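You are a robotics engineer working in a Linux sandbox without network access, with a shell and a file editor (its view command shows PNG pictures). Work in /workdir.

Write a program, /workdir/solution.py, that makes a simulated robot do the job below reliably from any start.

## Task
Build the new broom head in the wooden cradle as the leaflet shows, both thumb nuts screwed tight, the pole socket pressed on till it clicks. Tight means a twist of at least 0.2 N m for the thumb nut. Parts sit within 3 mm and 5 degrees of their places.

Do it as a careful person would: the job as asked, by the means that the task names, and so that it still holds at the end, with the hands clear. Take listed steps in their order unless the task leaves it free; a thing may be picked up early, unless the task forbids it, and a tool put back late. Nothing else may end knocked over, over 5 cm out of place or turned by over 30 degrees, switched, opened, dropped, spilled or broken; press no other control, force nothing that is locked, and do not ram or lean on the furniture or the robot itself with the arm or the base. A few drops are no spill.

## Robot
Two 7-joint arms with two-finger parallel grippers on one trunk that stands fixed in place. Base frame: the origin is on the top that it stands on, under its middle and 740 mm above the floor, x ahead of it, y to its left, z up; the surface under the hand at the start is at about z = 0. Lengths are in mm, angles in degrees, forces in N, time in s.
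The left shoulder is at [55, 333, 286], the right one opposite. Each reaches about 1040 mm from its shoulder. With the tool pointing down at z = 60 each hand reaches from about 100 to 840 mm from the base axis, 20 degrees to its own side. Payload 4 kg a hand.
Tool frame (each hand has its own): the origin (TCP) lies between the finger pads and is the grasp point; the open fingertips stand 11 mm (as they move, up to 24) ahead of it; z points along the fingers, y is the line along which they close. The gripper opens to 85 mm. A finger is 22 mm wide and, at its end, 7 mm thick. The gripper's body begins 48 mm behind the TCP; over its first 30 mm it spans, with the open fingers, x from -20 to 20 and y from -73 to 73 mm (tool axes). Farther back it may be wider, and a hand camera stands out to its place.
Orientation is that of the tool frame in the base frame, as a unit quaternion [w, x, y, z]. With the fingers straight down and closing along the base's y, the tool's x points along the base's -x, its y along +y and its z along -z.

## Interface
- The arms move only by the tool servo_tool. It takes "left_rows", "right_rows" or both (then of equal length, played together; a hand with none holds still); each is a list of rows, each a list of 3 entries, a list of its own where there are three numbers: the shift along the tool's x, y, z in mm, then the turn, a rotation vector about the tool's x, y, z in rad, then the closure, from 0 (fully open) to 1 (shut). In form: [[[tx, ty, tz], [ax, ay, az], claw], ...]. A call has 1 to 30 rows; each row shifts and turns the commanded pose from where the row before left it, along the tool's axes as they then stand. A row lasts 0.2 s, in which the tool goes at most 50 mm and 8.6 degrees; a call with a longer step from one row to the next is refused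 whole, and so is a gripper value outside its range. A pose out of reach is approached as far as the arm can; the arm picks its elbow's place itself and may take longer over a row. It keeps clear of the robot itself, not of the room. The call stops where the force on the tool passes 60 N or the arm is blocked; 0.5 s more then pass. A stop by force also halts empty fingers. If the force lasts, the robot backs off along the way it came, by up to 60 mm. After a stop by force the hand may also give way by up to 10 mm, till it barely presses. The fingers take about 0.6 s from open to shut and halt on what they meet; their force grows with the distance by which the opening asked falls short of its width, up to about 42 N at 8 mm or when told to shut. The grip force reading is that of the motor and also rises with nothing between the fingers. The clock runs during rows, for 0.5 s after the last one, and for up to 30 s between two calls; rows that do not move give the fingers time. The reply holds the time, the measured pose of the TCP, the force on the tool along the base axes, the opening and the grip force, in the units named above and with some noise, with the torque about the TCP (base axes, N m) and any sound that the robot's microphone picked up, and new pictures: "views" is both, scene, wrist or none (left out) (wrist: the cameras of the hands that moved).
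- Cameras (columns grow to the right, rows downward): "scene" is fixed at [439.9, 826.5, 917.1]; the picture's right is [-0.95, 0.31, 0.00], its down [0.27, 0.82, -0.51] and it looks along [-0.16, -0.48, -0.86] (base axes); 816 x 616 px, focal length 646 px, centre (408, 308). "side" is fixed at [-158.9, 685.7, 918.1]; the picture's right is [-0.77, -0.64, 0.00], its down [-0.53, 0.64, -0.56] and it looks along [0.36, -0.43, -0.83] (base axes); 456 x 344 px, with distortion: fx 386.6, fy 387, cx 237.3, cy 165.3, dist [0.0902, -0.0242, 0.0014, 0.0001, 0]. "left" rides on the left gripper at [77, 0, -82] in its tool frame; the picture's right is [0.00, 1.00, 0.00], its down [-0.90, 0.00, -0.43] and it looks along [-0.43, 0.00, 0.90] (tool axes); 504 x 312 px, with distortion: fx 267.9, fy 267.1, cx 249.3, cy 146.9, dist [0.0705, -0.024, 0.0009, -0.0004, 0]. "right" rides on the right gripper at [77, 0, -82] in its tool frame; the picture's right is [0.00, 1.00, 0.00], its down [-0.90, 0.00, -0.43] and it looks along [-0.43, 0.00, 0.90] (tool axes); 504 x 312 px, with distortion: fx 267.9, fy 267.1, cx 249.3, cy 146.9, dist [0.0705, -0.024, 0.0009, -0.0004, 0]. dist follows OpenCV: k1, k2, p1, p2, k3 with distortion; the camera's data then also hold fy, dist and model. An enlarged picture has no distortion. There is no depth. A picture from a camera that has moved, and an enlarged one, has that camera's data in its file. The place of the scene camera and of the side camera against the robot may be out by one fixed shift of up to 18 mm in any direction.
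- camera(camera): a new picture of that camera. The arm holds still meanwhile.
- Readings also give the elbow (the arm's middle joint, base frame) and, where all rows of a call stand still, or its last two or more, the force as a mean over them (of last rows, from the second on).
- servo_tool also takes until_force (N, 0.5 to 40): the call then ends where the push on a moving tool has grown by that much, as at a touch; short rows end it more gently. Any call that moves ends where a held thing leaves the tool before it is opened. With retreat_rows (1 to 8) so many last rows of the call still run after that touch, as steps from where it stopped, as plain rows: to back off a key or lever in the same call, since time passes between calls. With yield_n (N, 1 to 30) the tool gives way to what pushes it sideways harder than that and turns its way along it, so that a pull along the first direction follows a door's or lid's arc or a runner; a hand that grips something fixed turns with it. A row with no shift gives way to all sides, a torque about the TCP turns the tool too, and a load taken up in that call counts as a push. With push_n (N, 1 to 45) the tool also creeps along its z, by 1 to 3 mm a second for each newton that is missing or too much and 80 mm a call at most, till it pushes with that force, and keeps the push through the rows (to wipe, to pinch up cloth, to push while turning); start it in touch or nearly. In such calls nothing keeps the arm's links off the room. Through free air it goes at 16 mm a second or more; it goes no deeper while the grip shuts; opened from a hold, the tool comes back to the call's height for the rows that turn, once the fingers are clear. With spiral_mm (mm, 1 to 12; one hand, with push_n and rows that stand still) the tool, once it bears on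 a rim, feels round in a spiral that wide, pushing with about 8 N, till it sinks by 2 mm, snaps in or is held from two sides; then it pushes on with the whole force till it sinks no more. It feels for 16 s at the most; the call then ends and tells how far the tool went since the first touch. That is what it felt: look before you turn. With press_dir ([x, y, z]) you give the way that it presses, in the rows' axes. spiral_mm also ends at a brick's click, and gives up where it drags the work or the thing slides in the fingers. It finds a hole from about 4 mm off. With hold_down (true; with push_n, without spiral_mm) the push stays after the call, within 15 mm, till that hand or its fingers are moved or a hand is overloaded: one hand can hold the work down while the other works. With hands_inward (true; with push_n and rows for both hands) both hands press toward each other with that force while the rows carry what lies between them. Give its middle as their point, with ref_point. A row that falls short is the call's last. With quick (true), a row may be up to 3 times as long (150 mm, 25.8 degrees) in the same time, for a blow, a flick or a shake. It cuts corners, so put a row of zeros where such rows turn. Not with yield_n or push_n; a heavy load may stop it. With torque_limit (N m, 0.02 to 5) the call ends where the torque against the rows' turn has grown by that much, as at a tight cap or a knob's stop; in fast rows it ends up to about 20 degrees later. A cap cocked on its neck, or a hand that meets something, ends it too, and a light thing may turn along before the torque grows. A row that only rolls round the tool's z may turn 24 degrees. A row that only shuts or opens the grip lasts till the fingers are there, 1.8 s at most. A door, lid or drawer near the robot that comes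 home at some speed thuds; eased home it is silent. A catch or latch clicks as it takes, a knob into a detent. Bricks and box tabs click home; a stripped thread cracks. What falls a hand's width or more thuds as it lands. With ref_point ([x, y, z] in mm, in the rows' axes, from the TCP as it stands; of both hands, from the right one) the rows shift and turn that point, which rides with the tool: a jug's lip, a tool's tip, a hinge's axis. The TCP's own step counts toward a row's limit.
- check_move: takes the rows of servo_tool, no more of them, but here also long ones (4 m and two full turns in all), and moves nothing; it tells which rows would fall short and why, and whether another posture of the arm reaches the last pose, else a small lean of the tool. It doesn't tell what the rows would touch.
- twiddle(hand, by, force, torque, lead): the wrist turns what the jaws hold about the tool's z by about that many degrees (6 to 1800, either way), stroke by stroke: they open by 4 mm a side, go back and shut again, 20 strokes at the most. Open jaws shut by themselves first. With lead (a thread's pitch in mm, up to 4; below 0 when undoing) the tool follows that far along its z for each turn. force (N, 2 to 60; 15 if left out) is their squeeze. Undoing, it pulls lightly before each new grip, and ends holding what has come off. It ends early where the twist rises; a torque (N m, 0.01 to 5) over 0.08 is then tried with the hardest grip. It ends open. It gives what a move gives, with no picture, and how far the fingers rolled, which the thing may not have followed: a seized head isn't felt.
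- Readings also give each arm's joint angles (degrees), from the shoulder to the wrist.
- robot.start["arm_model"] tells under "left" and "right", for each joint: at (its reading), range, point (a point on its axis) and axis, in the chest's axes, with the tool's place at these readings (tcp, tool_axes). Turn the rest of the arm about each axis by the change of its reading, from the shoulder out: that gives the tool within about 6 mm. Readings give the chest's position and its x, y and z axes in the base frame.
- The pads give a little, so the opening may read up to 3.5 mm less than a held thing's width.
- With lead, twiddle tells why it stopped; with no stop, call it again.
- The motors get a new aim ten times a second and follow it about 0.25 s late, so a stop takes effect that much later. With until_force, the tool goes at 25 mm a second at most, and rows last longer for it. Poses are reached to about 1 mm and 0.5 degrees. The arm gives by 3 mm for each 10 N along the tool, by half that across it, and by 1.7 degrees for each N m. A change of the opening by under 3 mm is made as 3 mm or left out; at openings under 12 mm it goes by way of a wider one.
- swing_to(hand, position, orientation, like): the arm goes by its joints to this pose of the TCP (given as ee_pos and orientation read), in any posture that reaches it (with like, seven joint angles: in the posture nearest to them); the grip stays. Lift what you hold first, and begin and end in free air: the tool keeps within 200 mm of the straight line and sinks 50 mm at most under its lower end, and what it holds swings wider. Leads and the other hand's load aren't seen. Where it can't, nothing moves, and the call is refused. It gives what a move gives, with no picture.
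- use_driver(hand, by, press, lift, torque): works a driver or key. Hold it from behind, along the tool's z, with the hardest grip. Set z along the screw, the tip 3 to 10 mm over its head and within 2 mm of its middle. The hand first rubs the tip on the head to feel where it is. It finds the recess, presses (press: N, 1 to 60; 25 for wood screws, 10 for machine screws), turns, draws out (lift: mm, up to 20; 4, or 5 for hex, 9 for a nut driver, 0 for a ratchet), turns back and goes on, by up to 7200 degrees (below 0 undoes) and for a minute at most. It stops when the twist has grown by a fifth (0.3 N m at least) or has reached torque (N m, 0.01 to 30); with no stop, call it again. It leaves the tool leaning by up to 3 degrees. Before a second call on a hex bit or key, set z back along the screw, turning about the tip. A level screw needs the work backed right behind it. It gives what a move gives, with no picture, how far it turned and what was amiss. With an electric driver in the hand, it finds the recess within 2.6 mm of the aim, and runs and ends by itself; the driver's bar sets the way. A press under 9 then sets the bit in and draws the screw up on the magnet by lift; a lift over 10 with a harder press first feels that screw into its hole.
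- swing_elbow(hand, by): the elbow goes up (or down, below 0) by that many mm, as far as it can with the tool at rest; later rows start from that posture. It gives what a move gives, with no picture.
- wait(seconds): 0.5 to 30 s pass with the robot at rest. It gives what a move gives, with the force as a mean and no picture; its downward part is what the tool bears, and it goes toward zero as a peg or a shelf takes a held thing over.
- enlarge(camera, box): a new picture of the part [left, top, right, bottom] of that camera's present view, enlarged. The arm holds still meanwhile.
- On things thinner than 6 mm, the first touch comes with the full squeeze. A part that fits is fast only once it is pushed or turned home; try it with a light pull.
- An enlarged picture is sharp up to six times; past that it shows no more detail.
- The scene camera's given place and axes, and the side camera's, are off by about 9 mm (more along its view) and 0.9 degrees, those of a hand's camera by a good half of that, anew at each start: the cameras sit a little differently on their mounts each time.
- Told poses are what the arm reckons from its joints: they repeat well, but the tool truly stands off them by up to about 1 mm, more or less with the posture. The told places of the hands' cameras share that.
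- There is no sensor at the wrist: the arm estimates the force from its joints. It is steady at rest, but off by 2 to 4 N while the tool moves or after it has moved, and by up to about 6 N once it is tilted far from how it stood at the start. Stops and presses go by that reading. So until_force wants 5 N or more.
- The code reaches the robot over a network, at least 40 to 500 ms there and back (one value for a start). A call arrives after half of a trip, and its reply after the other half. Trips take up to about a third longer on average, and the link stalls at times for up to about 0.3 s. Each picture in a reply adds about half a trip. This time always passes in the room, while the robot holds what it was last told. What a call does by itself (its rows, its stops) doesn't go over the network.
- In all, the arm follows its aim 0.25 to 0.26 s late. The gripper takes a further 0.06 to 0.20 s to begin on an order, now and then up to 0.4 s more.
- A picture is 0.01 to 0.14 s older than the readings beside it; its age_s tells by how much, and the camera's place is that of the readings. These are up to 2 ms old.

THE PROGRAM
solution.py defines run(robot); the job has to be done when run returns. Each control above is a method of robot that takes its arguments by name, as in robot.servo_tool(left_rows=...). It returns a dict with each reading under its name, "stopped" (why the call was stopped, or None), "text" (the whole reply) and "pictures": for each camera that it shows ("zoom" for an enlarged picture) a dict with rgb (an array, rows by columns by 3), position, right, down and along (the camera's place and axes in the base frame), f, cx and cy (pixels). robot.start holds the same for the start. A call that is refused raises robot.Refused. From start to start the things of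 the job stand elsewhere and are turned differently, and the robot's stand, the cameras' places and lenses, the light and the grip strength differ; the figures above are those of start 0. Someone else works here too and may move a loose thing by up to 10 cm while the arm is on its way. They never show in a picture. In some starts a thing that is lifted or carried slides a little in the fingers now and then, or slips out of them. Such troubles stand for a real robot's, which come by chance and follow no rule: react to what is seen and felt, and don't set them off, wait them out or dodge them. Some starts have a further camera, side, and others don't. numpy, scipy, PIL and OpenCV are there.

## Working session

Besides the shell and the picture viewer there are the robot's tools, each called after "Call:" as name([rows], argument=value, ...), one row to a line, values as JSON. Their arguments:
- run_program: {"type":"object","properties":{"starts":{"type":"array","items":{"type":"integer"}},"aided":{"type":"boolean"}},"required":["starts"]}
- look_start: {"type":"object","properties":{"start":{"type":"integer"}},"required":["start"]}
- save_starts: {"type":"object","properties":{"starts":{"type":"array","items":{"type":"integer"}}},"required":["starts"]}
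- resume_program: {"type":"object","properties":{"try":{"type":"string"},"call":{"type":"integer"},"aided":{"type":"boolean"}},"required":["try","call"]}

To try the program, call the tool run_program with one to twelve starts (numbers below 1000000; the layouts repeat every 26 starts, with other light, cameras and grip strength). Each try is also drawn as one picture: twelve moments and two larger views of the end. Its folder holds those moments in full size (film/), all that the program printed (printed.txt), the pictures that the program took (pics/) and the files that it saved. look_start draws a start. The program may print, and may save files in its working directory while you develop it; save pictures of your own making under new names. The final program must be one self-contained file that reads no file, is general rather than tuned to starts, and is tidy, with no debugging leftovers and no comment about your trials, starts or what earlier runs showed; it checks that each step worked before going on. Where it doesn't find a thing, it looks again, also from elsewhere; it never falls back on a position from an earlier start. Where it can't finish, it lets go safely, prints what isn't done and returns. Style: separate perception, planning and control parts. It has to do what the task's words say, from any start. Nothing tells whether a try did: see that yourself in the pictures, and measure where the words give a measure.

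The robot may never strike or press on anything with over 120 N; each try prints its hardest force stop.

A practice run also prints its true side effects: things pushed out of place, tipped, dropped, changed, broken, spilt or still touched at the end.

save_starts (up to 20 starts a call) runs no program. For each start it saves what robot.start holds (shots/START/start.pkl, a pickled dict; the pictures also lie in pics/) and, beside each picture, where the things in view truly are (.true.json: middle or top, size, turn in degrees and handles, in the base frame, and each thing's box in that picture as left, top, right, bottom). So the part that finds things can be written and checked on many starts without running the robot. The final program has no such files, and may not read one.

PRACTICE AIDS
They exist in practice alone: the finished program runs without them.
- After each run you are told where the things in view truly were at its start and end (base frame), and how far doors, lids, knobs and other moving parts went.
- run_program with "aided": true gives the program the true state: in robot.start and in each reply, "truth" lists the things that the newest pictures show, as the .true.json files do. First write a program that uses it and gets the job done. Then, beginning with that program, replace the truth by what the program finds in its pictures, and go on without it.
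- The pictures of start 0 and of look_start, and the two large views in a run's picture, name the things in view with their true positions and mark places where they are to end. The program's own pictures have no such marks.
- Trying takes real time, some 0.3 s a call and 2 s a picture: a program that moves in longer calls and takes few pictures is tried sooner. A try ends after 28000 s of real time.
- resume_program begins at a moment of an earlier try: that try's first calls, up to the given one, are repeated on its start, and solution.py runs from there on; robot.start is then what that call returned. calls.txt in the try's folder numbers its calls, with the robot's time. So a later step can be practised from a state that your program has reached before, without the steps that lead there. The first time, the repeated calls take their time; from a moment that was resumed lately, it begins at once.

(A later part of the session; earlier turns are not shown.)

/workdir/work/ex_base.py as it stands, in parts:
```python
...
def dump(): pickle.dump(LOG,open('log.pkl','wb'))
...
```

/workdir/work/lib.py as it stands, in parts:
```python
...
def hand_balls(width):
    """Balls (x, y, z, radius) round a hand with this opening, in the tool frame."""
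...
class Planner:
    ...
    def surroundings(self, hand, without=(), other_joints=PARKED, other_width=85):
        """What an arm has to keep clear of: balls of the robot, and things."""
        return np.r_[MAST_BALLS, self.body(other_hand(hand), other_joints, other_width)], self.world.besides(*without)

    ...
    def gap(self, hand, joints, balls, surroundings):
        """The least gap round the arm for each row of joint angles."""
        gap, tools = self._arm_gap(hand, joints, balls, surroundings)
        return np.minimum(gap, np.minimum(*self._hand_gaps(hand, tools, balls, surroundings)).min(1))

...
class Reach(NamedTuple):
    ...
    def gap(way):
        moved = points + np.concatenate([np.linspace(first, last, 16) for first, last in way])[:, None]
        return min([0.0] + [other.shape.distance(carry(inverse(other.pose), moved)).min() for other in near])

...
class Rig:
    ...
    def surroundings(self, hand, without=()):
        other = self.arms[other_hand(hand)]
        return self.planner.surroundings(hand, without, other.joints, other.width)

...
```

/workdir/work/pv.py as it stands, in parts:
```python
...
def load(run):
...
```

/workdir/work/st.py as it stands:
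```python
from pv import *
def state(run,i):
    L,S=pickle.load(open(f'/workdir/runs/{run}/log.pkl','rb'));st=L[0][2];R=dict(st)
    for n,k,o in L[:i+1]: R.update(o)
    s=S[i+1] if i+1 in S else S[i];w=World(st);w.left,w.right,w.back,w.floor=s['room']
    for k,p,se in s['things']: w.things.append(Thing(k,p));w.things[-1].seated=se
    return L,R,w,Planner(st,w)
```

Call:
run_program(starts=[275,276,277,278,279,289], aided=true)

```text
start 275: the program ran to its end; ended at 1468 s after 678 calls; force stops 0; side effects: none; picture: runs/035_start275/film.png
truly, at the start (base frame, mm): slotted frame middle [421.0, -97.0, 25.0], turned -101.0 degrees; bristle block middle [164.0, 259.0, 50.0], turned -75.0 degrees; bristle block middle [218.0, 274.0, 50.0], turned -75.0 degrees; bristle block middle [190.0, 163.0, 50.0], turned -75.0 degrees; bristle block middle [244.0, 178.0, 50.0], turned -75.0 degrees; squeegee strip middle [348.0, 223.0, 50.0], turned -101.0 degrees; head cover middle [192.0, -349.0, 23.0], turned -75.0 degrees; thumb nut middle [183.0, -164.0, 8.0], turned 165.0 degrees; thumb nut middle [475.0, -322.0, 8.0], turned -167.0 degrees; pole socket middle [381.0, -403.0, 15.0], turned -50.0 degrees; leaflet middle [602.0, -76.0, 133.0], turned -88.0 degrees; strip holder middle [347.0, 223.0, 15.0], turned -101.0 degrees
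truly, at the end (base frame, mm): slotted frame middle [299.0, -89.0, 99.0], turned -90.0 degrees; bristle block middle [282.0, -135.0, 64.0], turned -90.0 degrees; bristle block middle [315.0, -134.0, 64.0], turned 90.0 degrees; bristle block middle [316.0, -42.0, 64.0], turned -90.0 degrees; bristle block middle [282.0, -43.0, 64.0], turned -90.0 degrees; squeegee strip middle [299.0, -88.0, 64.0], turned 90.0 degrees; head cover middle [299.0, -90.0, 109.0], turned -90.0 degrees; thumb nut middle [299.0, 13.0, 126.0], turned -164.0 degrees; thumb nut middle [299.0, -191.0, 126.0], turned -124.0 degrees; pole socket middle [299.0, -90.0, 145.0], turned -44.0 degrees
{'socket': [(0.322332596461569, 15)], 'block': [None, None, (0.21348530830127724, -15)], 'nut': [None, (0.1960980072782273, -15)], 'frame': [(0.6994148794408692, 15)]}
The broom head is built.

start 276: the program ran to its end; ended at 1288 s after 685 calls; force stops 0; side effects: none; picture: runs/035_start276/film.png
truly, at the start (base frame, mm): slotted frame middle [313.0, 194.0, 25.0], turned -92.0 degrees; bristle block middle [56.0, 571.0, 50.0], turned -55.0 degrees; bristle block middle [101.0, 604.0, 50.0], turned -55.0 degrees; bristle block middle [113.0, 490.0, 50.0], turned -55.0 degrees; bristle block middle [159.0, 522.0, 50.0], turned -55.0 degrees; squeegee strip middle [310.0, 463.0, 50.0], turned -101.0 degrees; head cover middle [145.0, -17.0, 23.0], turned 119.0 degrees; thumb nut middle [281.0, -174.0, 8.0], turned -24.0 degrees; thumb nut middle [68.0, 241.0, 8.0], turned 2.0 degrees; pole socket middle [113.0, -186.0, 15.0], turned -115.0 degrees; leaflet middle [518.0, 196.0, 133.0], turned -88.0 degrees; bristle holder middle [107.0, 547.0, 18.0], turned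 -55.0 degrees; refill carton middle [560.0, -230.0, 60.0], turned -96.0 degrees
truly, at the end (base frame, mm): slotted frame middle [199.0, 209.0, 99.0], turned -90.0 degrees; bristle block middle [215.0, 163.0, 64.0], turned 90.0 degrees; bristle block middle [215.0, 255.0, 64.0], turned -90.0 degrees; bristle block middle [182.0, 255.0, 64.0], turned 90.0 degrees; bristle block middle [182.0, 163.0, 64.0], turned 90.0 degrees; squeegee strip middle [199.0, 209.0, 64.0], turned 90.0 degrees; head cover middle [198.0, 210.0, 109.0], turned -90.0 degrees; thumb nut middle [199.0, 107.0, 126.0], turned -54.0 degrees; thumb nut middle [199.0, 311.0, 126.0], turned 101.0 degrees; pole socket middle [198.0, 209.0, 145.0], turned 18.0 degrees
{'cover': [(0.7131412152296632, 15)], 'strip': [(0.0805928399720365, 0)], 'block': [(0.5706114111742606, 0)], 'nut': [None, (0.17605438677777743, -15)]}
The broom head is built.

start 277: the program ran to its end; ended at 1629 s after 762 calls; force stops 0; side effects: none; picture: runs/035_start277/film.png
truly, at the start (base frame, mm): slotted frame middle [417.0, 179.0, 25.0], turned -94.0 degrees; bristle block middle [173.0, 562.0, 50.0], turned -82.0 degrees; bristle block middle [228.0, 570.0, 50.0], turned -82.0 degrees; bristle block middle [187.0, 463.0, 50.0], turned -82.0 degrees; bristle block middle [243.0, 471.0, 50.0], turned -82.0 degrees; squeegee strip middle [391.0, 552.0, 50.0], turned -80.0 degrees; head cover middle [103.0, -136.0, 23.0], turned 13.0 degrees; thumb nut middle [268.0, -53.0, 8.0], turned 18.0 degrees; thumb nut middle [399.0, 17.0, 8.0], turned 152.0 degrees; pole socket middle [115.0, 75.0, 15.0], turned -47.0 degrees; leaflet middle [595.0, 286.0, 133.0], turned -88.0 degrees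; strip holder middle [390.0, 552.0, 15.0], turned -80.0 degrees; bristle holder middle [208.0, 516.0, 18.0], turned -82.0 degrees
truly, at the end (base frame, mm): slotted frame middle [300.0, 210.0, 99.0], turned -90.0 degrees; bristle block middle [284.0, 163.0, 64.0], turned 90.0 degrees; bristle block middle [316.0, 163.0, 64.0], turned 90.0 degrees; bristle block middle [285.0, 256.0, 64.0], turned 89.0 degrees; bristle block middle [317.0, 255.0, 64.0], turned -91.0 degrees; squeegee strip middle [301.0, 209.0, 64.0], turned 90.0 degrees; head cover middle [300.0, 209.0, 109.0], turned 89.0 degrees; thumb nut middle [300.0, 108.0, 126.0], turned 17.0 degrees; thumb nut middle [301.0, 312.0, 126.0], turned -179.0 degrees; pole socket middle [301.0, 209.0, 145.0], turned -130.0 degrees
{'nut': [None, (0.6173364706352786, 15)], 'strip': [(0.4819095919153485, -15)], 'frame': [(0.5636476585119735, -15)], 'socket': [(0.0047674328140997705, 0)]}
The broom head is built.

start 278: the program crashed; ended at 2720 s after 1410 calls; force stops 0; side effects: none; picture: runs/035_start278/film.png
truly, at the start (base frame, mm): slotted frame middle [428.0, -29.0, 25.0], turned -102.0 degrees; bristle block middle [286.0, 284.0, 50.0], turned -100.0 degrees; bristle block middle [341.0, 275.0, 50.0], turned -100.0 degrees; bristle block middle [269.0, 186.0, 50.0], turned -100.0 degrees; bristle block middle [324.0, 176.0, 50.0], turned -100.0 degrees; squeegee strip middle [493.0, 232.0, 50.0], turned -63.0 degrees; head cover middle [359.0, -417.0, 23.0], turned 13.0 degrees; thumb nut middle [166.0, -8.0, 8.0], turned -16.0 degrees; thumb nut middle [158.0, -390.0, 8.0], turned 32.0 degrees; pole socket middle [420.0, -296.0, 15.0], turned 151.0 degrees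; leaflet middle [624.0, -154.0, 133.0], turned -89.0 degrees; bristle holder middle [305.0, 230.0, 18.0], turned -100.0 degrees; refill carton middle [660.0, -530.0, 60.0], turned -96.0 degrees; strip holder middle [492.0, 231.0, 15.0], turned -63.0 degrees
truly, at the end (base frame, mm): slotted frame middle [300.0, -91.0, 99.0], turned -90.0 degrees; bristle block middle [317.0, -44.0, 64.0], turned -91.0 degrees; bristle block middle [284.0, -46.0, 64.0], turned -90.0 degrees; bristle block middle [284.0, -136.0, 64.0], turned -90.0 degrees; bristle block middle [316.0, -137.0, 64.0], turned -90.0 degrees; squeegee strip middle [300.0, -91.0, 64.0], turned -90.0 degrees; head cover middle [300.0, -91.0, 109.0], turned 90.0 degrees; thumb nut middle [-76.0, -116.0, 13.0], turned 70.0 degrees; thumb nut middle [300.0, -193.0, 126.0], turned 33.0 degrees; pole socket middle [420.0, -296.0, 15.0], turned 151.0 degrees; refill carton middle [660.0, -530.0, 60.0], turned -96.0 degrees
{'cover': [(0.06929769772439602, 0)], 'block': [(0.4647244812214963, -15)], 'nut': [(0.753631178398055, 15)], 'strip': [(0.17995473041899424, 0)]}
too many troubles

start 279: the program ran to its end; ended at 930 s after 541 calls; force stops 0; side effects: none; picture: runs/035_start279/film.png
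truly, at the start (base frame, mm): slotted frame middle [375.0, -56.0, 25.0], turned -103.0 degrees; bristle block middle [237.0, 333.0, 50.0], turned -119.0 degrees; bristle block middle [286.0, 306.0, 50.0], turned -119.0 degrees; bristle block middle [189.0, 245.0, 50.0], turned -119.0 degrees; bristle block middle [238.0, 218.0, 50.0], turned -119.0 degrees; squeegee strip middle [387.0, 245.0, 50.0], turned -88.0 degrees; head cover middle [251.0, -339.0, 23.0], turned 174.0 degrees; thumb nut middle [65.0, -66.0, 8.0], turned 132.0 degrees; thumb nut middle [393.0, -246.0, 8.0], turned 83.0 degrees; pole socket middle [297.0, -221.0, 14.0], turned -146.0 degrees; strip holder middle [386.0, 245.0, 15.0], turned -88.0 degrees; leaflet middle [566.0, -37.0, 133.0], turned -93.0 degrees; bristle holder middle [237.0, 276.0, 18.0], turned -119.0 degrees; refill carton middle [610.0, -480.0, 60.0], turned -96.0 degrees
truly, at the end (base frame, mm): slotted frame middle [249.0, -41.0, 99.0], turned -90.0 degrees; bristle block middle [266.0, -87.0, 64.0], turned -90.0 degrees; bristle block middle [265.0, 5.0, 64.0], turned -90.0 degrees; bristle block middle [233.0, -86.0, 64.0], turned -89.0 degrees; bristle block middle [233.0, 5.0, 64.0], turned -90.0 degrees; squeegee strip middle [249.0, -41.0, 64.0], turned -90.0 degrees; head cover middle [250.0, -40.0, 109.0], turned 90.0 degrees; thumb nut middle [250.0, -143.0, 126.0], turned 163.0 degrees; thumb nut middle [249.0, 61.0, 126.0], turned 83.0 degrees; pole socket middle [250.0, -40.0, 145.0], turned 167.0 degrees
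{'strip': [(0.7801213974586246, 15)], 'frame': [(0.7181780689221751, -15)], 'cover': [(0.12137776138875803, 15)], 'socket': [(0.06003716553269039, 15)]}
The broom head is built.

start 289: the program ran to its end; ended at 1774 s after 743 calls; force stops 0; side effects: none; picture: runs/035_start289/film.png
truly, at the start (base frame, mm): slotted frame middle [424.0, -114.0, 25.0], turned -117.0 degrees; bristle block middle [279.0, 275.0, 50.0], turned -95.0 degrees; bristle block middle [335.0, 269.0, 50.0], turned -95.0 degrees; bristle block middle [270.0, 175.0, 50.0], turned -95.0 degrees; bristle block middle [326.0, 170.0, 50.0], turned -95.0 degrees; squeegee strip middle [434.0, 190.0, 50.0], turned -90.0 degrees; head cover middle [240.0, -370.0, 23.0], turned -81.0 degrees; thumb nut middle [373.0, -558.0, 8.0], turned 110.0 degrees; thumb nut middle [571.0, -350.0, 8.0], turned -178.0 degrees; pole socket middle [362.0, -336.0, 15.0], turned -150.0 degrees; refill carton middle [660.0, -530.0, 60.0], turned -96.0 degrees; leaflet middle [625.0, -70.0, 133.0], turned -89.0 degrees; strip holder middle [433.0, 190.0, 15.0], turned -90.0 degrees; bristle holder middle [303.0, 222.0, 18.0], turned -95.0 degrees
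truly, at the end (base frame, mm): slotted frame middle [301.0, -91.0, 99.0], turned 90.0 degrees; bristle block middle [285.0, -44.0, 64.0], turned -90.0 degrees; bristle block middle [317.0, -45.0, 64.0], turned 90.0 degrees; bristle block middle [285.0, -137.0, 64.0], turned -90.0 degrees; bristle block middle [317.0, -137.0, 64.0], turned -90.0 degrees; squeegee strip middle [301.0, -91.0, 64.0], turned -90.0 degrees; head cover middle [302.0, -91.0, 109.0], turned 90.0 degrees; thumb nut middle [301.0, 11.0, 126.0], turned -170.0 degrees; thumb nut middle [301.0, -193.0, 126.0], turned -118.0 degrees; pole socket middle [302.0, -91.0, 145.0], turned 116.0 degrees
{'socket': [(0.3144247028285427, -15)], 'cover': [(0.34134615415682545, 0)], 'nut': [(0.14862688784758146, 0)], 'frame': [(0.3893625525434885, -15)]}
The broom head is built.
```

```bash
cd /workdir/work; python3 na.py 035
```

```text
== 035_start275 {'socket': [(0.322332596461569, 15)], 'block': [None, None, (0.21348530830127724, -15)], 'nut': [None, (0.1960980072782273, -15)], 'frame': [(0.6994148794408692, 15)]}
The broom head is built.
   [54] DROPPED at [334.9 -95.6 248.6] | 54:T  the part slipped out of the fingers | [68] make_sure [471.7 -96.5 26.5] -> 0.85 [471.6 -97.2 25.6] TRUE-EST [ 0.4 1.2 -0.6] tilt 0/0 | [68] find_fallen frame True | [68] plan drag left 0.7 w0 21s | 78:stopped in row 12 (left hand): the force on the tool changed by as much as was asked; the  | [98] make_sure [430. -21.3 25.4] -> 0.89 [429.8 -22. 25.3] TRUE-EST [ 0.2 1. -0.3] tilt 0/0 | [98] find_fallen frame True | [98] plan seat left 0.3 w56 0s | 179:wa block l True sup 0.58 | 237:heard: thud | [238] DROPPED at [273.  198.1 336.4] | 238:T  the part slipped out of the fingers | [262] make_sure [276.2 249.2 25.6] -> 0.75 [276.6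 251.1 25.6] TRUE-EST [ 0.4 0.9 -0.6] tilt 60/59 | [262] find_fallen block True | [262] plan other hand left 3.9 w67.4 5s | [295] plan other hand left 3.9 w67.4 9s | 316:wa block l True sup 0.83 | [326] hand_over right w 10.0 t 786 | 411:heard: thud | [412] DROPPED at [ 448.4 -279.3  119.3] | 412:T  the part slipped out of the fingers | [436] make_sure [ 418.6 -217.5 5.9] -> 0.86 [ 417.7 -217.2 8.4] TRUE-EST [ 0.3 0.2 -0.4] tilt 180/180 | [436] find_fallen nut True | [436] plan table right 13.5 w26.8 7s | [473] make_sure [ 286.5 -473.4 15. ] -> 0.88 [ 286.2 -473.6 14. ] TRUE-EST [ 0.8 0.6 -0. ] tilt 90/90 | [473] find_fallen nut True | [473] plan seat left 14.7 w26.8 1s | 529:heard: thud | [530] DROPPED at [ 361.5 -305.   181.9] | 530:T  the part slipped out of the fingers | [551] make_sure [ 329.2 -450.9 16.3] -> 0.90 [ 328.9 -451.8 15.5] TRUE-EST [ 0.1 -0.2 -0.5] tilt 93/93 | [551] find_fallen socket True | [586] make_sure [ 272.4 -486.7 15.7] -> 0.84 [ 272.1 -487.1 15.4] TRUE-EST [ 0.9 0.1 -0.4] tilt 93/93 | [586] find_fallen socket True | [586] plan seat left 12.4 w30 0s | 601:T  the part slipped out of the fingers | [624] make_sure [ 307. -433. 21.7] -> 0.90 [ 304.1 -436.8 15.5] TRUE-EST [ 0.9 -0.2 -0.5] tilt 93/93 | [624] find_fallen socket True | [624] plan seat left 11.8 w30 0s | 671:f0.8
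== 035_start276 {'cover': [(0.7131412152296632, 15)], 'strip': [(0.0805928399720365, 0)], 'block': [(0.5706114111742606, 0)], 'nut': [None, (0.17605438677777743, -15)]}
The broom head is built.
   [88] DROPPED at [319.5 434.6 182.1] | 88:T  the part slipped out of the fingers | [110] make_sure [308.4 463.7 44. ] -> None | [120] make_sure [318.9 430.8 40.8] -> None | [129] make_sure [361.3 372.1 111.3] -> None | [167] make_sure [325. 380.6 96.4] -> None | [176] make_sure [335.9 422.1 85.8] -> None | [186] make_sure [317.6 377.1 38.2] -> 0.65 [334.2 427.5 28.7] TRUE-EST [ 0.8 0.5 -1.7] tilt 54/53 | [186] find_fallen strip True | [186] plan other hand left 13.3 w31.4 16s | 207:wa strip l True sup 0.59 | [216] hand_over right w 4.2 t 482 | 225:wa strip r True sup 0.82 | [235] hand_over left w 8.7 t 521 | 264:heard: thud | [265] DROPPED at [306.9 366.2 247.4] | 265:T  the part slipped out of the fingers | [288] make_sure [367. 306.8 14.4] -> 0.74 [362.4 314.2 6.6] TRUE-EST [-0.4 0.8 -0.6] tilt 87/87 | [288] find_fallen block True | [288] plan other hand left 3.7 w67.4 3s | [316] plan other hand left 4.6 w67.4 6s | [346] plan other hand left 3.7 w67.4 3s | 368:wa block l True sup 0.61 | [378] hand_over right w 9.9 t 775 | [442] DROPPED at [198.5 139.6 193.8] | 442:T  the part slipped out of the fingers | [467] make_sure [176.2 30.4 78.8] -> 0.85 [176.5 30.6 78.9] TRUE-EST [ 0.5 0.4 -0.9] tilt 32/32 | [467] find_fallen cover True | [467] plan seat left 3.4 w56 0s | 535:T  no way was found for the right arm | [572] make_sure [ 69. 240.7 10.6] -> 0.78 [ 69.2 241.7 7.8] TRUE-EST [-0.2 0.3 0.2] tilt 0/0 | [572] find_fallen nut True | [572] plan seat right 3.7 w26.8 1s | 612:tell_ends socket 0.55 | 678:f0.7
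== 035_start277 {'nut': [None, (0.6173364706352786, 15)], 'strip': [(0.4819095919153485, -15)], 'frame': [(0.5636476585119735, -15)], 'socket': [(0.0047674328140997705, 0)]}
The broom head is built.
   56:heard: thud, thud | [57] DROPPED at [350.8 193.6 247.9] | 57:T  the part slipped out of the fingers | [72] make_sure [484.4 188.5 17.1] -> 0.72 [484. 188.7 16.8] TRUE-EST [-0. 0.3 -0.8] tilt 125/125 | [72] find_fallen frame True | [72] plan drag right 0.1 w0 9s | [103] make_sure [452.7 227.6 17.7] -> 0.72 [452.8 227.7 17.1] TRUE-EST [ 0.2 0.3 -1.1] tilt 125/125 | [103] find_fallen frame True | [103] plan drag left 0.1 w0 11s | 111:stopped in row 12 (left hand): the force on the tool changed by as much as was asked; the  | [133] make_sure [428.8 243.2 17.4] -> 0.72 [428.8 242.9 16.9] TRUE-EST [ 0.2 0.1 -0.9] tilt 125/125 | [133] find_fallen frame True | [133] plan drag left 1.1 w0 10s | [161] make_sure [443.5 294.8 16.3] -> 0.74 [444. 246.3 17.2] TRUE-EST [-0. 0.7 -1.2] tilt 125/125 | [161] find_fallen frame True | [161] plan drag left 0.1 w0 10s | 169:stopped in row 11 (left hand): the force on the tool changed by as much as was asked; the  | [188] make_sure [444.2 274.4 16.5] -> 0.74 [432.9 252.3 17. ] TRUE-EST [ 0.1 -0.3 -1. ] tilt 125/125 | [188] find_fallen frame True | [188] plan drag left 0.1 w0 9s | 196:stopped in row 11 (left hand): the force on the tool changed by as much as was asked; the  | [217] make_sure [421.3 256. 17.1] -> 0.71 [421.5 255.8 17.2] TRUE-EST [ 0.5 0.2 -1.2] tilt 125/125 | [217] find_fallen frame True | [217] plan other hand right 18.6 w11.8 5s | 238:wa frame r True sup 0.85 | [247] hand_over left w 55.9 t 696 | 273:heard: thud | [274] DROPPED at [398.  356.6 258.7] | 274:T  the part slipped out of the fingers | [295] make_sure [369.5 327.3 21.5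] -> 0.81 [375.3 355.6 11.6] TRUE-EST [-0.3 0.4 -0.6] tilt 79/79 | [295] find_fallen strip True | [295] plan drag left 1.4 w0 2s | 303:stopped in row 11 (left hand): the force on the tool changed by as much as was asked; the  | [323] make_sure [379.8 338.8 35.2] -> None | [333] make_sure [411.2 362.9 26. ] -> 0.83 [389.3 350.5 4.4] TRUE-EST [-0.3 0.5 -0.4] tilt 88/87 | [333] find_fallen strip True | [333] plan drag left 1.3 w0 2s | 341:stopped in row 11 (left hand): the force on the tool changed by as much as was asked; the  | [362] make_sure [412.3 311.1 4.4] -> 0.79 [413.2 312. 3.7] TRUE-EST [-0.2 0. 0.3] tilt 88/87 | [362] find_fallen strip True | [362] plan other hand left 13.5 w31.4 3s | 383:wa strip l True sup 0.77 | [393] hand_over right w 4.1 t 987 | 402:wa strip r True sup 0.84 | [413] hand_over left w 8.9 t 1038 | 418:td62 | 560:td36 | 613:heard: thud | [614] DROPPED at [378.6 218.9 209.1] | 614:T  the part slipped out of the fingers | [636] make_sure [423.8 400.7 11.5] -> 0.80 [425.3 404.4 8.5] TRUE-EST [-0.3 0.6 -0.5] tilt 0/0 | [636] find_fallen nut True | [636] plan seat left 0.0 w26.8 1s | 683:heard: thud | [684] DROPPED at [120.6  68.6 124.2] | 684:T  the part slipped out of the fingers | [709] make_sure [108.9 81.2 15.7] -> 0.65 [109.2 82.6 14.4] TRUE-EST [0.8 0.4 0.6] tilt 93/94 | [709] find_fallen socket True | [709] plan seat left 13.7 w28.4 1s | 717:inspect socket 0.52 | 755:f1.3
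== 035_start278 {'cover': [(0.06929769772439602, 0)], 'block': [(0.4647244812214963, -15)], 'nut': [(0.753631178398055, 15)], 'strip': [(0.17995473041899424, 0)]}
too many troubles
   [78] DROPPED at [481.1 164.4 185.2] | 78:T  the part slipped out of the fingers | [102] make_sure [483.3 186. 38.7] -> 0.59 [493. 157.7 6.1] TRUE-EST [-4. -3.7 17.9] tilt 58/85 | [102] find_fallen strip True | [102] plan drag right 1.0 w0 5s | 107:inspect strip 0.51 | 110:inspect strip 0.52 | 113:stopped in row 4 (right hand): the force on the tool changed by as much as was asked; the  | [134] make_sure [484.9 146.7 62.8] -> None | [144] make_sure [484.5 80.5 63.6] -> None | [180] make_sure [464. 141.8 27.3] -> None | [189] make_sure [456.1 164. 98.6] -> None | [199] make_sure [480.3 113.7 89.4] -> None | [208] make_sure [418.6 169.8 80.8] -> None | [208] find_fallen strip False | 208:T  no strip was found that a hand can take | 221:missing ['strip'] | 247:missing ['strip'] | [265] make_sure [495.8 158.9 25.7] -> None | [274] make_sure [481.6 220.1 28.9] -> 0.62 [491.7 153.6 2.8] TRUE-EST [-4.7 -1.6 20.2] tilt 60/88 | [274] find_fallen strip True | [274] plan drag right 1.0 w0 2s | 279:inspect strip 0.53 | 282:inspect strip 0.47 | 285:stopped in row 3 (right hand): the force on the tool changed by as much as was asked; the  | [306] make_sure [493.3 142.9 48.9] -> None | [316] make_sure [457.2 178.4 67.6] -> None | [352] make_sure [439.7 143.3 51.7] -> None | [361] make_sure [483.6 130.9 94.9] -> 0.79 [486.4 152.2 23.4] TRUE-EST [ 0.6 -0.2 -0.4] tilt 60/59 | [361] find_fallen strip True | [361] plan other hand left 11.8 w31.4 5s | 381:wa strip l True sup 0.62 | [392] hand_over right w 4.1 t 837 | 400:wa strip r True sup 0.68 | [409] hand_over left w 8.9 t 867 | 438:heard: thud | [439] DROPPED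 at [396.8  99.3 255.5] | 439:T  the part slipped out of the fingers | [461] make_sure [438.1 97. 16.8] -> 0.72 [433.6 96.2 7.1] TRUE-EST [ 0.4 -0.2 -1.1] tilt 87/87 | [461] find_fallen block True | [461] plan other hand left 2.6 w67.4 4s | [489] plan other hand left 3.4 w67.4 3s | [518] plan other hand left 2.4 w67.4 3s | [549] plan other hand left 4.1 w67.4 3s | 562:ref | 570:wa block l True sup 0.81 | [580] hand_over right w 10.0 t 1144 | 610:heard: thud | [611] DROPPED at [ 365.3 -390.9  144.5] | 611:T  the part slipped out of the fingers | [633] make_sure [ 362.1 -393.6 48.6] -> 0.87 [ 363.5 -389.9 23.6] TRUE-EST [ 0.5 -0.1 -0.6] tilt 0/0 | [633] find_fallen cover True | [633] plan seat right 0.5 w56 0s | 649:td22 | 651:td22 | 659:wa cover r True sup 0.49 | 667:td21 | 669:td21 | 676:wa cover r True sup 0.50 | 684:td21 | 686:td21 | 694:wa cover r True sup 0.48 | 699:T  the cover did not go into its place | [732] make_sure [ 361.6 -391.4 25.2] -> 0.79 [ 310.8 -403.2 22.8] TRUE-EST [ 0.2 -0.8 0.2] tilt 0/0 | [732] find_fallen cover True | [732] plan seat right 0.9 w56 0s | [775] DROPPED at [ 283.  -135.   230.6] | 775:T  the part slipped out of the fingers | [791] make_sure [ 560.6 -358.9 17.7] -> 0.61 [ 534.5 -358.3 14.6] TRUE-EST [-376.5 -31.7 -6.6] tilt 0/118 | [791] find_fallen nut True | [791] plan table right 6.2 w26.8 6s | [820] plan table right 7.0 w26.8 5s | 825:inspect nut 0.41 | 825:T  the nut is not where it was | [844] make_sure [ 706.6 -481.5 129.6] -> None | [850] make_sure [ 706.8 -526.7 125. ] -> None | [881] make_sure [ 384. -807. 7.6] -> None | [884] make_sure [ 234.7 -803.8 8.1] -> None | [889] make_sure [ 473.1 -805.9 11. ] -> None | [889] find_fallen nut False | 889:T  no nut was found that a hand can take | 903:missing ['nut'] | 929:missing ['nut']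 | [941] make_sure [526.3 -36.1 20.9] -> 0.57 [536. -39.5 21.4] TRUE-EST [-236. -153.5 104.6] tilt 0/132 | [941] find_fallen nut True | [941] plan drag right 2.5 w0 2s | 944:inspect nut 0.48 | 947:inspect nut 0.42 | 950:inspect nut 0.43 | 950:T  the nut is not where it was | [973] make_sure [542.4 -35.6 18. ] -> 0.60 [544.2 -35.1 16.7] TRUE-EST [-244.2 -157.9 109.3] tilt 0/133 | [973] find_fallen nut True | [973] plan drag right 8.0 w0 4s | 976:inspect nut 0.51 | 979:inspect nut 0.48 | 982:stopped in row 11 (right hand): the force on the tool changed by as much as was asked; the | [995] make_sure [ 746.8 -130.8 18.3] -> None | [1005] make_sure [ 433.6 -293.6 32.9] -> None | [1034] make_sure [ 211.5 -801.9 9.6] -> None | [1037] make_sure [ 449.6 -802.7 9. ] -> None | [1042] make_sure [ 284.5 -806.8 9. ] -> None | [1042] make_sure [ 104.6 -807. 8.9] -> None | [1042] find_fallen nut False | 1042:T  no nut was found that a hand can take | 1056:missing ['nut'] | 1082:T  no nut was found that a hand can take | 1091:missing ['nut'] | 1118:missing ['nut'] | [1123] make_sure [ 163.2 -805.6 14.1] -> None | [1123] make_sure [ 126.3 -831.7 13.4] -> None | [1150] make_sure [ 219.1 -806.1 8. ] -> None | [1155] make_sure [ 299.9 -806.8 8.1] -> None | [1155] find_fallen nut False | 1155:T  no nut was found that a hand can take | 1169:missing ['nut'] | 1195:missing ['nut'] | [1210] make_sure [ 414.4 -278.9 46.2] -> None | [1216] make_sure [ 531.8 -210.3 15.5] -> 0.56 [ 535.6 -173.7 16. ] TRUE-EST [-235.6 -19.3 110. ] tilt 0/63 | [1216] find_fallen nut True | [1216] plan table right 8.9 w26.8 4s | 1220:inspect nut 0.5 | 1223:inspect nut 0.41 | 1226:inspect nut 0.5 | [1230] Error close_on off [ 0.2 -0.1 -0.1 -0.1 -0.2  0. ] w 0.0 26.8 tipz 5.7 grasp [ -4.4  22.4   1.2  75.7 -62.4  78.4] |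 1230:T  the fingers did not close on the nut | [1253] make_sure [ 541.5 -176.8 16.1] -> None | [1262] make_sure [324.1 -80.9 128.3] -> None | [1271] make_sure [336. -9. 123.8] -> None | [1306] make_sure [ 538.2 -174.8 8.4] -> None | [1310] make_sure [ 377.1 -806. 11.6] -> None | [1313] make_sure [ 182.1 -803. 9. ] -> None | [1317] make_sure [ 449.7 -802.7 7.7] -> None | [1320] make_sure [ 278.9 -808. 8.3] -> None | [1320] find_fallen nut False | 1320:T  no nut was found that a hand can take | 1334:missing ['nut'] | 1360:missing ['nut'] | [1375] make_sure [ 415.1 -278.5 46.9] -> None | [1376] make_sure [28.7 2.1 12.8] -> None | [1401] make_sure [ 188. -806.7 8.4] -> None | [1401] make_sure [ 93.5 -805.3 10. ] -> None | [1406] make_sure [ 278.3 -805.8 6.8] -> None | [1409] make_sure [ 437.2 -805.9 10.2] -> None | [1409] find_fallen nut False | 1409:T  no nut was found that a hand can take
== 035_start279 {'strip': [(0.7801213974586246, 15)], 'frame': [(0.7181780689221751, -15)], 'cover': [(0.12137776138875803, 15)], 'socket': [(0.06003716553269039, 15)]}
The broom head is built.
   [55] DROPPED at [284.4 -48.2 169.5] | 55:T  the part slipped out of the fingers | [71] make_sure [249.9 -38.8 95.6] -> 0.77 [268.4 -45.5 107.1] TRUE-EST [-0.4 -0.5 -0.1] tilt 0/1 | [71] find_fallen frame True | [71] plan seat left 0.0 w56 0s | 109:heard: thud | [110] DROPPED at [307.2  13.  313.7] | 110:T  the part slipped out of the fingers | [136] make_sure [324.7 -25.5 12.2] -> 0.81 [361.6 23.1 10.2] TRUE-EST [-0.6 -0.1 -0.2] tilt 93/92 | [136] find_fallen strip True | [136] plan other hand right 11.2 w31.4 5s | 155:wa strip r True sup 0.75 | [164] hand_over left w 4.0 t 351 | 164:ref | 173:wa strip l True sup 0.80 | [184] hand_over right w 8.8 t 392 | 329:T  no way was found for the left arm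 | [360] make_sure [ 251.9 -338.4 24.4] -> 0.88 [ 251.1 -339.1 23.4] TRUE-EST [-0.1 0.1 -0.4] tilt 0/0 | [360] find_fallen cover True | [360] plan seat left 0.4 w56 0s | 465:heard: thud | [466] DROPPED at [ 307.6 -241.2  232.1] | 466:T  the part slipped out of the fingers | [488] make_sure [ 323.1 -237.7 18. ] -> 0.77 [ 321.4 -238.7 15.3] TRUE-EST [-0.4 -0.3 -0.3] tilt 93/93 | [488] find_fallen socket True | [488] plan seat right 10.5 w30 0s | 492:inspect socket 0.55 | 533:f0.7
== 035_start289 {'socket': [(0.3144247028285427, -15)], 'cover': [(0.34134615415682545, 0)], 'nut': [(0.14862688784758146, 0)], 'frame': [(0.3893625525434885, -15)]}
The broom head is built.
   53:heard: thud | [54] DROPPED at [ 376.  -108.5  239.9] | 54:T  the part slipped out of the fingers | [72] make_sure [ 394.9 -176.3 23.9] -> 0.79 [ 394.2 -175.8 24. ] TRUE-EST [-0.2 -0.2 -1. ] tilt 129/129 | [72] find_fallen frame True | [72] plan other hand right 13.7 w11.8 7s | 85:heard: thud | 85:T  the part slipped out of the fingers | [103] make_sure [ 450.8 -105.2 38.8] -> 0.74 [ 480.7 -112.3 17. ] TRUE-EST [-0.7 0.3 -1. ] tilt 125/125 | [103] find_fallen frame True | [103] plan drag right 0.8 w0 7s | [132] make_sure [ 487.3 -113.5 18.5] -> 0.76 [ 487.3 -113. 16.8] TRUE-EST [-0.3 -0. -0.8] tilt 125/125 | [132] find_fallen frame True | [132] plan drag right 0.7 w0 9s | 140:stopped in row 12 (right hand): the force on the tool changed by as much as was asked; the | [157] make_sure [441.7 -76.4 19.4] -> 0.72 [439.9 -75.6 15.7] TRUE-EST [ 0.1 -0.4 0.3] tilt 125/125 | [157] find_fallen frame True | [157] plan other hand right 12.3 w11.8 12s | 173:wa frame r True sup 0.81 | [182] hand_over left w 56.1 t 571 | 222:wa strip l True sup 0.74 | 291:wa block l True sup 0.63 | [374] DROPPED at [ 284.9 -280.1  216.9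] | 374:T  the part slipped out of the fingers | [396] make_sure [ 224. -303.7 37.9] -> 0.82 [ 251. -305.2 28.8] TRUE-EST [ 0. 0.2 -0.8] tilt 90/90 | [396] find_fallen cover True | [396] plan other hand left 3.6 w25.9 3s | 418:wa cover l True sup 0.85 | 419:stopped (left hand): the arm was blocked; the commanded pose is now the measured one | 419:T  the right arm was stopped on its way | [454] make_sure [ 255. -302.9 33.9] -> 0.87 [ 265.7 -305.3 28.6] TRUE-EST [-0.7 0.3 -0.6] tilt 90/90 | [454] find_fallen cover True | [454] plan other hand left 2.5 w25.9 4s | 475:wa cover l True sup 0.84 | [484] hand_over right w 56.1 t 1255 | [514] DROPPED at [ 396.7 -494.3  110.5] | 514:T  the part slipped out of the fingers | [532] make_sure [ 576.4 -536. 10.8] -> 0.77 [ 575.2 -536.1 8.4] | [532] find_fallen nut True | [532] plan table right 14.2 w26.8 6s | [559] plan table right 13.5 w26.8 14s | [598] make_sure [ 475.4 -475.6 12.6] -> 0.87 [ 472.4 -472.2 14.7] TRUE-EST [-0.4 0.2 -0.7] tilt 90/90 | [598] find_fallen nut True | [598] plan seat right 12.5 w26.8 0s | 632:tell_ends socket 0.34 | 632:T  the socket is not where it was | [665] DROPPED at [ 339.4 -374.7   94.9] | 665:T  the part slipped out of the fingers | [687] make_sure [ 294.5 -354.6 14.3] -> 0.85 [ 293.1 -353. 15.2] TRUE-EST [-0.1 -0. -0.2] tilt 93/93 | [687] find_fallen socket True | [687] plan seat left 14.0 w30 0s | 701:ref | 735:f0.4
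```

```bash
cd /workdir/work; f(){ awk -v a=$2 -v b=$3 '{n=substr($1,2,length($1)-2)+0; if(n>=a&&n<=b)print}' ../runs/$1/notes.txt | grep -v 'plan $' | sed 's/  */ /g' | cut -c1-190; echo; }; f 035_start278 634 732; f 035_start289 400 432; f 035_start289 73 86; ls -la ../runs/035_*/log.pkl | awk '{print $5}'
```

```text
[635] inspect cover r True sup 0.78 mid [ 363.5 -390.3 23.6] moved [-0.1 -0.4 0. 0. -0. -0.1] TRUE-EST [ 0.5 0.3 -0.6] tilt 0/0
[637] inspect cover r True sup 0.59 mid [ 364. -390.8 23.6] moved [ 0.4 -0.7 0. -0. -0. 0.1] TRUE-EST [-60. -15.2 -0.6] tilt 0/0
[643] pick right cost 0.5 tilt 0 w 55.9 t 1242
[646] line_up frame r None sup 0.00 mid [300.4 -91.3 98.4] moved [0. 0. 0. 0. 0. 0.] TRUE-EST [-0.4 0.3 0.6]
[649] touch_down err [ 0.6 0.3 22. ] F [-1.2, -0.6, 3.6]
[650] feel_round [-1.3 1.8 -0.4]
[651] touch_down err [ 0. 0.2 21.8] F [-1.2, 0.7, 2.2]
[659] watch cover r True sup 0.49 mid [300.4 -92. 129.9] moved [-2.9 -0.7 -0.5 0.2 0.1 -0.8] TRUE-EST [ -0.4 -60. 0.1] tilt 0/0
[664] line_up frame r None sup 0.00 mid [300.4 -91.3 98.4] moved [0. 0. 0. 0. 0. 0.] TRUE-EST [-0.4 0.3 0.6]
[667] touch_down err [-0.1 -0. 21.2] F [-0.3, -0.3, 3.2]
[668] feel_round [-0.4 1.7 -0.1]
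[669] touch_down err [ 0.1 -0.1 21.1] F [-1.2, 0.3, 3.8]
[676] watch cover r True sup 0.50 mid [299.8 -92.5 129.8] moved [-2.8 0.2 0.1 0.1 0. -0. ] TRUE-EST [ 0.2 -56.5 0.2] tilt 0/0
[681] line_up frame r None sup 0.00 mid [300.4 -91.3 98.4] moved [0. 0. 0. 0. 0. 0.] TRUE-EST [0.6 0.3 0.6]
[684] touch_down err [-0.5 0.9 21.1] F [-0.4, 0.5, 5.4]
[685] feel_round [ 0.3 2.3 -0.3]
[686] touch_down err [ 1.2 -0.2 21. ] F [-1.1, -0.4, 4.4]
[694] watch cover r True sup 0.48 mid [301.7 -90.4 129.8] moved [-2.1 -0.4 0.1 -0.1 0.2 0.5] TRUE-EST [ 0.3 -54.6 0.2] tilt 0/0
[699] bring TROUBLE the cover did not go into its place
[707] touch_down err [ 0.7 -0.7 -1.1] F [-0.4, 0.7, 3.2]
[710] let_go 1
[716] examine frame r True sup 0.85 mid [300.2 -91.2 98.9] moved [0. 0.5 0.4 0.8 0.3 0.3] TRUE-EST [0.8 0.2 0.1]
[732] make_sure [ 361.6 -391.4 25.2] -> 0.79 [ 310.8 -403.2 22.8] TRUE-EST [ 0.2 -0.8 0.2] tilt 0/0
[732] find_fallen cover True
[732] recover 
[732] plan seat right 0.9 w56 0s

[402] inspect cover l True sup 0.75 mid [ 251.2 -305.3 28.8] moved [ 0.2 -0. 0.1 -0. 0.1 0. ] TRUE-EST [-0.2 0.3 -0.8] tilt 90/90
[404] inspect cover l True sup 0.80 mid [ 250.6 -305.2 28.8] moved [-0.7 -0. -0.1 -0. -0. 0. ] TRUE-EST [ 0.4 0.2 -0.8] tilt 90/90
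[410] pick left cost 3.6 tilt 0 w 26.0 t 1087
[418] watch cover l True sup 0.85 mid [325.3 -20.2 468.3] moved [-0.7 -1.5 -0.3 0.3 0.3 -0.1] TRUE-EST [-0.3 0.2 -0.3] tilt 72/72
[419] 1110s/1112 swing r [322.2, -8.0, 486.0] w 85.1 j7 83.3 F[-7.4, 5.7, 1.3] M[-0.37, 0.53, -0.32] stopped (left hand): the arm was blocked; the commanded pose is now the measured one
[419] hand_over TROUBLE the right arm was stopped on its way
[419] bring TROUBLE the right arm was stopped on its way
[429] touch_down err [ 0.2 -0.6 4.2] F [0.4, 0.1, -0.1]
[432] let_go 1

[75] inspect frame r True sup 0.81 mid [ 394.2 -176.2 24. ] moved [-0. -0.3 0.3 0. -0.1 -0.1] TRUE-EST [-0.2 0.2 -1. ] tilt 129/129
[77] inspect frame r True sup 0.73 mid [ 393.8 -176.1 24. ] moved [ 0.4 0.1 -0. -0. 0.1 0.1] TRUE-EST [ 0.2 0.1 -1. ] tilt 129/129
[83] pick right cost 13.7 tilt 39 w 12.1 t 266
[85] 277s/294 swing r [327.1, -26.9, 424.1] w 0.0 j7 -5.3 F[-0.1, 0.6, -0.8] M[-0.08, 0.05, -0.32] stopped (right hand): the held thing left the tool; the commanded pose is now the measured 
[85] hand_over TROUBLE the part slipped out of the fingers
[85] bring TROUBLE the part slipped out of the fingers

116293011
120110443
138118707
302324500
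92212827
131754295
```

```bash
cd /workdir/work; python3 - <<'E'
from st import *
L,R,w,pl=state('035_start289',418)
for i in range(413,423):
    n,k,o=L[i]
    if 'clock' in o: print(i,n,k.get('hand'),np.round(k.get('like',[])),np.round(k.get('position',[])),'R',np.round(o['right_joint angles']),o['right_ee_pos'],'L',o['left_ee_pos'])
print(L[419][2]['text'])
a=np.array(R['right_joint angles']);b=np.array(L[419][1]['like']);c=np.array(L[419][2]['right_joint angles'])
print((c-a)/(b-a))
sur=pl.surroundings('right',(),np.array(R['left_joint angles']),R['left_gripper_width'])
print(pl.gap('right',np.linspace(a,b,30),hand_balls(85),sur).round(), pl.gap('right',c[None],hand_balls(85),sur))
E
```

```text
415 swing_to right [ 99. -37.  27.  80.  31.  80. -12.] [ 366. -176.  651.] R [ 96. -36.  28.  80.  28.  78.  -9.] [366.3, -176.0, 650.7] L [371.3, 20.6, 431.2]
416 swing_to right [135. -55.  30.  63.  37. 102. -55.] [ 394. -204.  631.] R [108. -35.  69.  64. -10.  94. -19.] [394.1, -204.2, 631.5] L [371.2, 20.6, 431.2]
419 swing_to right [162. -79.  40.  61.  28. 106.  72.] [ 409. -107.  508.] R [  6.  20. -34.  62. -24. 103.  83.] [322.2, -8.0, 486.0] L [390.9, 54.3, 386.8]
420 swing_to right [  5.  -7. -11.  67. -15.  81.  45.] [ 429. -130.  623.] R [  5.  -7. -11.  67. -15.  81.  45.] [429.4, -131.1, 622.6] L [385.1, 53.1, 388.8]
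421 swing_to right [  0. -25.   0.  75.   0.  60.   0.] [ 414. -329.  763.] R [  0. -25.   0.  75.  -0.  60.   0.] [413.9, -328.4, 763.9] L [385.1, 53.1, 388.9]
422 servo_tool None [] [] R [  0. -25.   0.  75.  -0.  60.   0.] [414.1, -328.2, 763.8] L [383.5, 48.0, 424.1]
clock: 1110.2
left_ee_pos: [390.9, 54.3, 386.8]
left_orientation: [-0.372, -0.312, 0.83, -0.275]
left_ft_force: [4.7, -2.6, -6.6]
left_moment: [0.81, 0.32, 1.52]
left_gripper_width: 30.8
left_grip_force: 41.5
left_joint angles: [-10.4, 27.5, -27.9, 83.8, -39.6, 90.6, 128.7]
left_elbow: [248.1, 370.0, 659.8]
right_ee_pos: [322.2, -8.0, 486.0]
right_orientation: [-0.276, 0.424, 0.857, 0.096]
right_ft_force: [-7.4, 5.7, 1.3]
right_moment: [-0.37, 0.53, -0.32]
right_gripper_width: 85.1
right_grip_force: 0.1
right_joint angles: [6.3, 19.8, -34.1, 62.4, -23.5, 103.2, 83.3]
right_elbow: [198.9, -320.9, 682.9]
chest position: [0.3, -0.2, 285.7]
chest axes: [[1.0, -0.0001, -0.0002], [0.0001, 1.0, 0.0], [0.0002, 0.0, 1.0]]
stops so far: 1
stopped (left hand): the arm was blocked; the commanded pose is now the measured one
[-1.89 -1.21  3.58  0.51 -0.35  0.76  1.12]
[109. 103.  98.  93.  89.  85.  82.  80.  79.  78.  79.  79.  81.  83.  86.  90.  95. 100. 106. 112. 120. 120. 111. 103.  95.  87.  79.  72.  65.  58.] [-14.65]
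```

```bash
cd /workdir/work; cat > sw.py <<'E'
import pickle,glob,sys,numpy as np
rows=[]
for f in sorted(sum((glob.glob(f'/workdir/runs/{p}*/log.pkl') for p in sys.argv[1:]),[])):
    L=pickle.load(open(f,'rb'));L=L[0] if isinstance(L,tuple) else L;R=dict(L[0][2])
    for i,(n,k,o) in enumerate(L):
        if n=='swing_to' and 'like' in k:
            h=k['hand'];rows.append((f.split('/')[-2],i,h,np.array(R[h+'_joint angles']),np.array(k['like']),np.array(o[h+'_joint angles']),np.array(k['position'])))
        R.update({a:b for a,b in o.items() if a!='pictures'})
    del L
pickle.dump(rows,open('sw_%s.pkl'%sys.argv[1],'wb'))
d=np.array([np.abs(r[4]-r[5]).max() for r in rows]);print(len(d),np.histogram(d,[0,3,6,12,20,40,80,400])[0])
for r,x in zip(rows,d):
    if x>20: print(r[0][-3:],r[1],r[2][0],*(a.round().astype(int) for a in r[3:6]),int(x))
E
python3 sw.py 035; python3 -c "
import pickle;s=pickle.load(open('/workdir/shots/0/start.pkl','rb'));print(s['arm_model']['right']['range'],s['arm_model']['left']['range'])"
```

```text
1562 [1342  175   33    4    3    4    1]
275 177 r [ -6 -37  -6 109 -23  81 -52] [ -21 -108  -20  138  -39   91  -67] [   8  -82  -58  138  -27   60 -111] 43
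275 601 l [ 77  66  -2  46  12  37 -40] [ 72  47 -16  64  62  69   4] [ 74  65  -5  45  13  45 -30] 49
278 16 r [ -4  -6 -10  93  -9  91  18] [ 43   0   0 120  -1  49 -87] [ 23   0 -21 119   0  49 -87] 20
278 398 l [  0  -7  11  74 -39  98 -32] [  2 -65 -30 115 -14  49 -16] [ 22 -52 -42 115  22  51 -54] 38
289 220 r [  9 -75 -36 120 -10  75 -33] [  25 -118  -60  142  -35   71  -38] [ 32 -89 -89 142 -17  51 -78] 40
289 289 r [ -7 -28  -5  87  -6  63 -39] [ -21 -108  -30  129  -31   98  -89] [  -2  -89  -57  128  -24   80 -120] 30
289 416 r [ 96 -36  28  80  28  78  -9] [135 -55  30  63  37 102 -55] [108 -35  69  64 -10  94 -19] 47
289 419 r [108 -35  69  64 -10  94 -19] [162 -79  40  61  28 106  72] [  6  20 -34  62 -24 103  83] 156
[[-175.0, 175.0], [-126.0, 126.0], [-175.0, 175.0], [2.0, 145.0], [-175.0, 175.0], [-117.0, 117.0], [-175.0, 175.0]] [[-175.0, 175.0], [-126.0, 126.0], [-175.0, 175.0], [2.0, 145.0], [-175.0, 175.0], [-117.0, 117.0], [-175.0, 175.0]]
```

```bash
cd /workdir/work; python3 - <<'E'
import pickle,numpy as np
rows=pickle.load(open('sw_035.pkl','rb'))
J=np.array([r[4]*([-1,1,-1,1,-1,1,-1] if r[2]=='left' else 1) for r in rows]);d=np.array([np.abs(r[4]-r[5]).max() for r in rows])
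for j in range(7):
    e=np.arange(-180,181,20);print('j',j+1,' '.join(f'{a}:{((J[:,j]>=a)&(J[:,j]<a+20)).sum()}/{((J[:,j]>=a)&(J[:,j]<a+20)&(d>6)).sum()}/{((J[:,j]>=a)&(J[:,j]<a+20)&(d>12)).sum()}' for a in e if ((J[:,j]>=a)&(J[:,j]<a+20)).any()))
for r,x,j in zip(rows,d,J):
    if 8<x<=20 or abs(j[0])>112 or j[1]<-88: print(r[0][-3:],r[1],r[2][0],*(a.round().astype(int) for a in r[4:7]),int(x))
E
```

```text
j 1 -160:1/1/0 -140:3/0/0 -120:11/0/0 -100:39/3/0 -80:106/3/1 -60:186/6/0 -40:255/7/2 -20:174/4/1 0:309/3/1 20:203/6/3 40:145/5/1 60:88/2/0 80:33/3/1 100:6/0/0 120:2/1/1 160:1/1/1
j 2 -120:3/3/3 -100:1/0/0 -80:9/2/2 -60:15/1/1 -40:244/0/0 -20:230/15/3 0:373/23/2 20:466/0/0 40:190/1/1 60:29/0/0 80:2/0/0
j 3 -80:1/0/0 -60:6/1/1 -40:38/2/1 -20:399/5/2 0:1017/31/5 20:74/5/2 40:18/1/1 60:8/0/0 80:1/0/0
j 4 20:37/0/0 40:91/0/0 60:364/6/3 80:416/8/1 100:422/13/5 120:230/17/2 140:2/1/1
j 5 -120:1/0/0 -100:8/0/0 -80:14/2/1 -60:35/1/1 -40:217/12/4 -20:465/12/2 0:576/12/1 20:198/6/3 40:38/0/0 60:7/0/0 80:3/0/0
j 6 -100:3/0/0 -80:8/0/0 -60:5/0/0 -40:9/0/0 -20:10/1/0 0:8/0/0 20:48/2/0 40:349/20/5 60:590/15/2 80:440/5/3 100:92/2/2
j 7 -160:1/0/0 -140:24/0/0 -120:40/2/0 -100:71/4/2 -80:73/3/1 -60:132/2/1 -40:244/5/1 -20:178/6/2 0:306/6/2 20:197/6/1 40:134/1/0 60:63/5/1 80:45/2/0 100:36/3/1 120:15/0/0 140:3/0/0
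275 177 r [ -21 -108  -20  138  -39   91  -67] [   8  -82  -58  138  -27   60 -111] [ 114 -143  233] 43
275 265 r [ 46   3  15  80 -14  59 -65] [ 37   4   4  79 -13  59 -66] [472   5 507] 10
276 153 r [-117  -51  -50   90  -38  109  -98] [-115  -50  -51   91  -37  108  -99] [ 372 -314  395] 1
276 187 l [-50   4 -30 127   4  49  27] [-42   3 -22 127   3  49  28] [303 429 194] 8
276 251 l [-82   2   0 121   0  57 -43] [-72   1  10 121   0  58 -42] [102 603 228] 9
276 348 l [-127  -67  -70  123  -60   93 -107] [-127  -66  -71  123  -60   92 -108] [374 315 144] 1
276 458 l [120 -14  10 135  26  55  96] [115 -14   7 135  25  54  98] [ 90 102 239] 4
276 565 l [122   8 -20 132  10  59  12] [118   8 -24 132  11  59  11] [-36 202 171] 3
277 40 l [137 -82  40 131  49 107  78] [135 -81  42 131  50 105  80] [300 280 200] 2
277 380 r [47  4 -8 77 -1 84  3] [ 40   4 -17  77   0  84   3] [293  18 459] 8
277 381 r [ 89   0 -10  81  37  81  34] [ 73   1 -25  80  37  81  34] [181  89 522] 15
277 414 l [  26    0    0  121    0   59 -116] [  17    0   -9  121    0   59 -116] [300 209 233] 8
277 498 l [-13   0 -10 124 -18  59 -78] [-23   0 -21 123 -18  59 -78] [318 261 236] 10
277 515 l [-76   2 -10 123  -8  68 -29] [-68   2  -1 123  -8  68 -28] [181 500 225] 8
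277 528 l [ 26   2 -10 121  14  66  48] [ 17   3 -19 121  14  66  48] [285 250 235] 8
277 697 l [127 -20   0 122  10  79  91] [124 -20  -2 122   9  78  92] [  0 170 314] 3
277 699 l [143  19   0 129  25  63 106] [138  19  -6 129  26  64 104] [ -3 138 166] 6
277 702 l [118  -1  10 137  35  63 147] [113  -1   5 137  35  63 147] [163 142 221] 5
278 581 r [ 31   4   5  96 -31  66  16] [ 22   4  -5  96 -30  66  15] [371 -11 393] 9
278 657 l [ 88   3 -10 106  27  67  92] [ 79   4 -19 106  28  68  91] [138 -30 319] 9
278 961 r [ 36  -2   0 115  -9  42 105] [ 20  -2 -15 114 -10  42 106] [373 -66 307] 15
278 1243 r [ -5   3  10 110 -25  51 -27] [  3   3  19 110 -26  51 -26] [ 483 -337  307] 8
279 439 l [ 97   3   0 132  65  30   1] [ 89   3  -9 131  65  30   1] [147 -75 251] 9
289 85 r [ 37 -14  10 112 -40  52   9] [ 32 -12   4 111 -36  53  -5] [323 -21 442] 14
289 119 r [  5   1  10 112 -27  55 -17] [ 20   0  25 112 -27  55 -17] [ 442 -246  307] 15
289 220 r [  25 -118  -60  142  -35   71  -38] [ 32 -89 -89 142 -17  51 -78] [  97 -162  204] 40
289 289 r [ -21 -108  -30  129  -31   98  -89] [  -2  -89  -57  128  -24   80 -120] [  90 -170  231] 30
289 416 r [135 -55  30  63  37 102 -55] [108 -35  69  64 -10  94 -19] [ 394 -204  631] 47
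289 419 r [162 -79  40  61  28 106  72] [  6  20 -34  62 -24 103  83] [ 409 -107  508] 156
```

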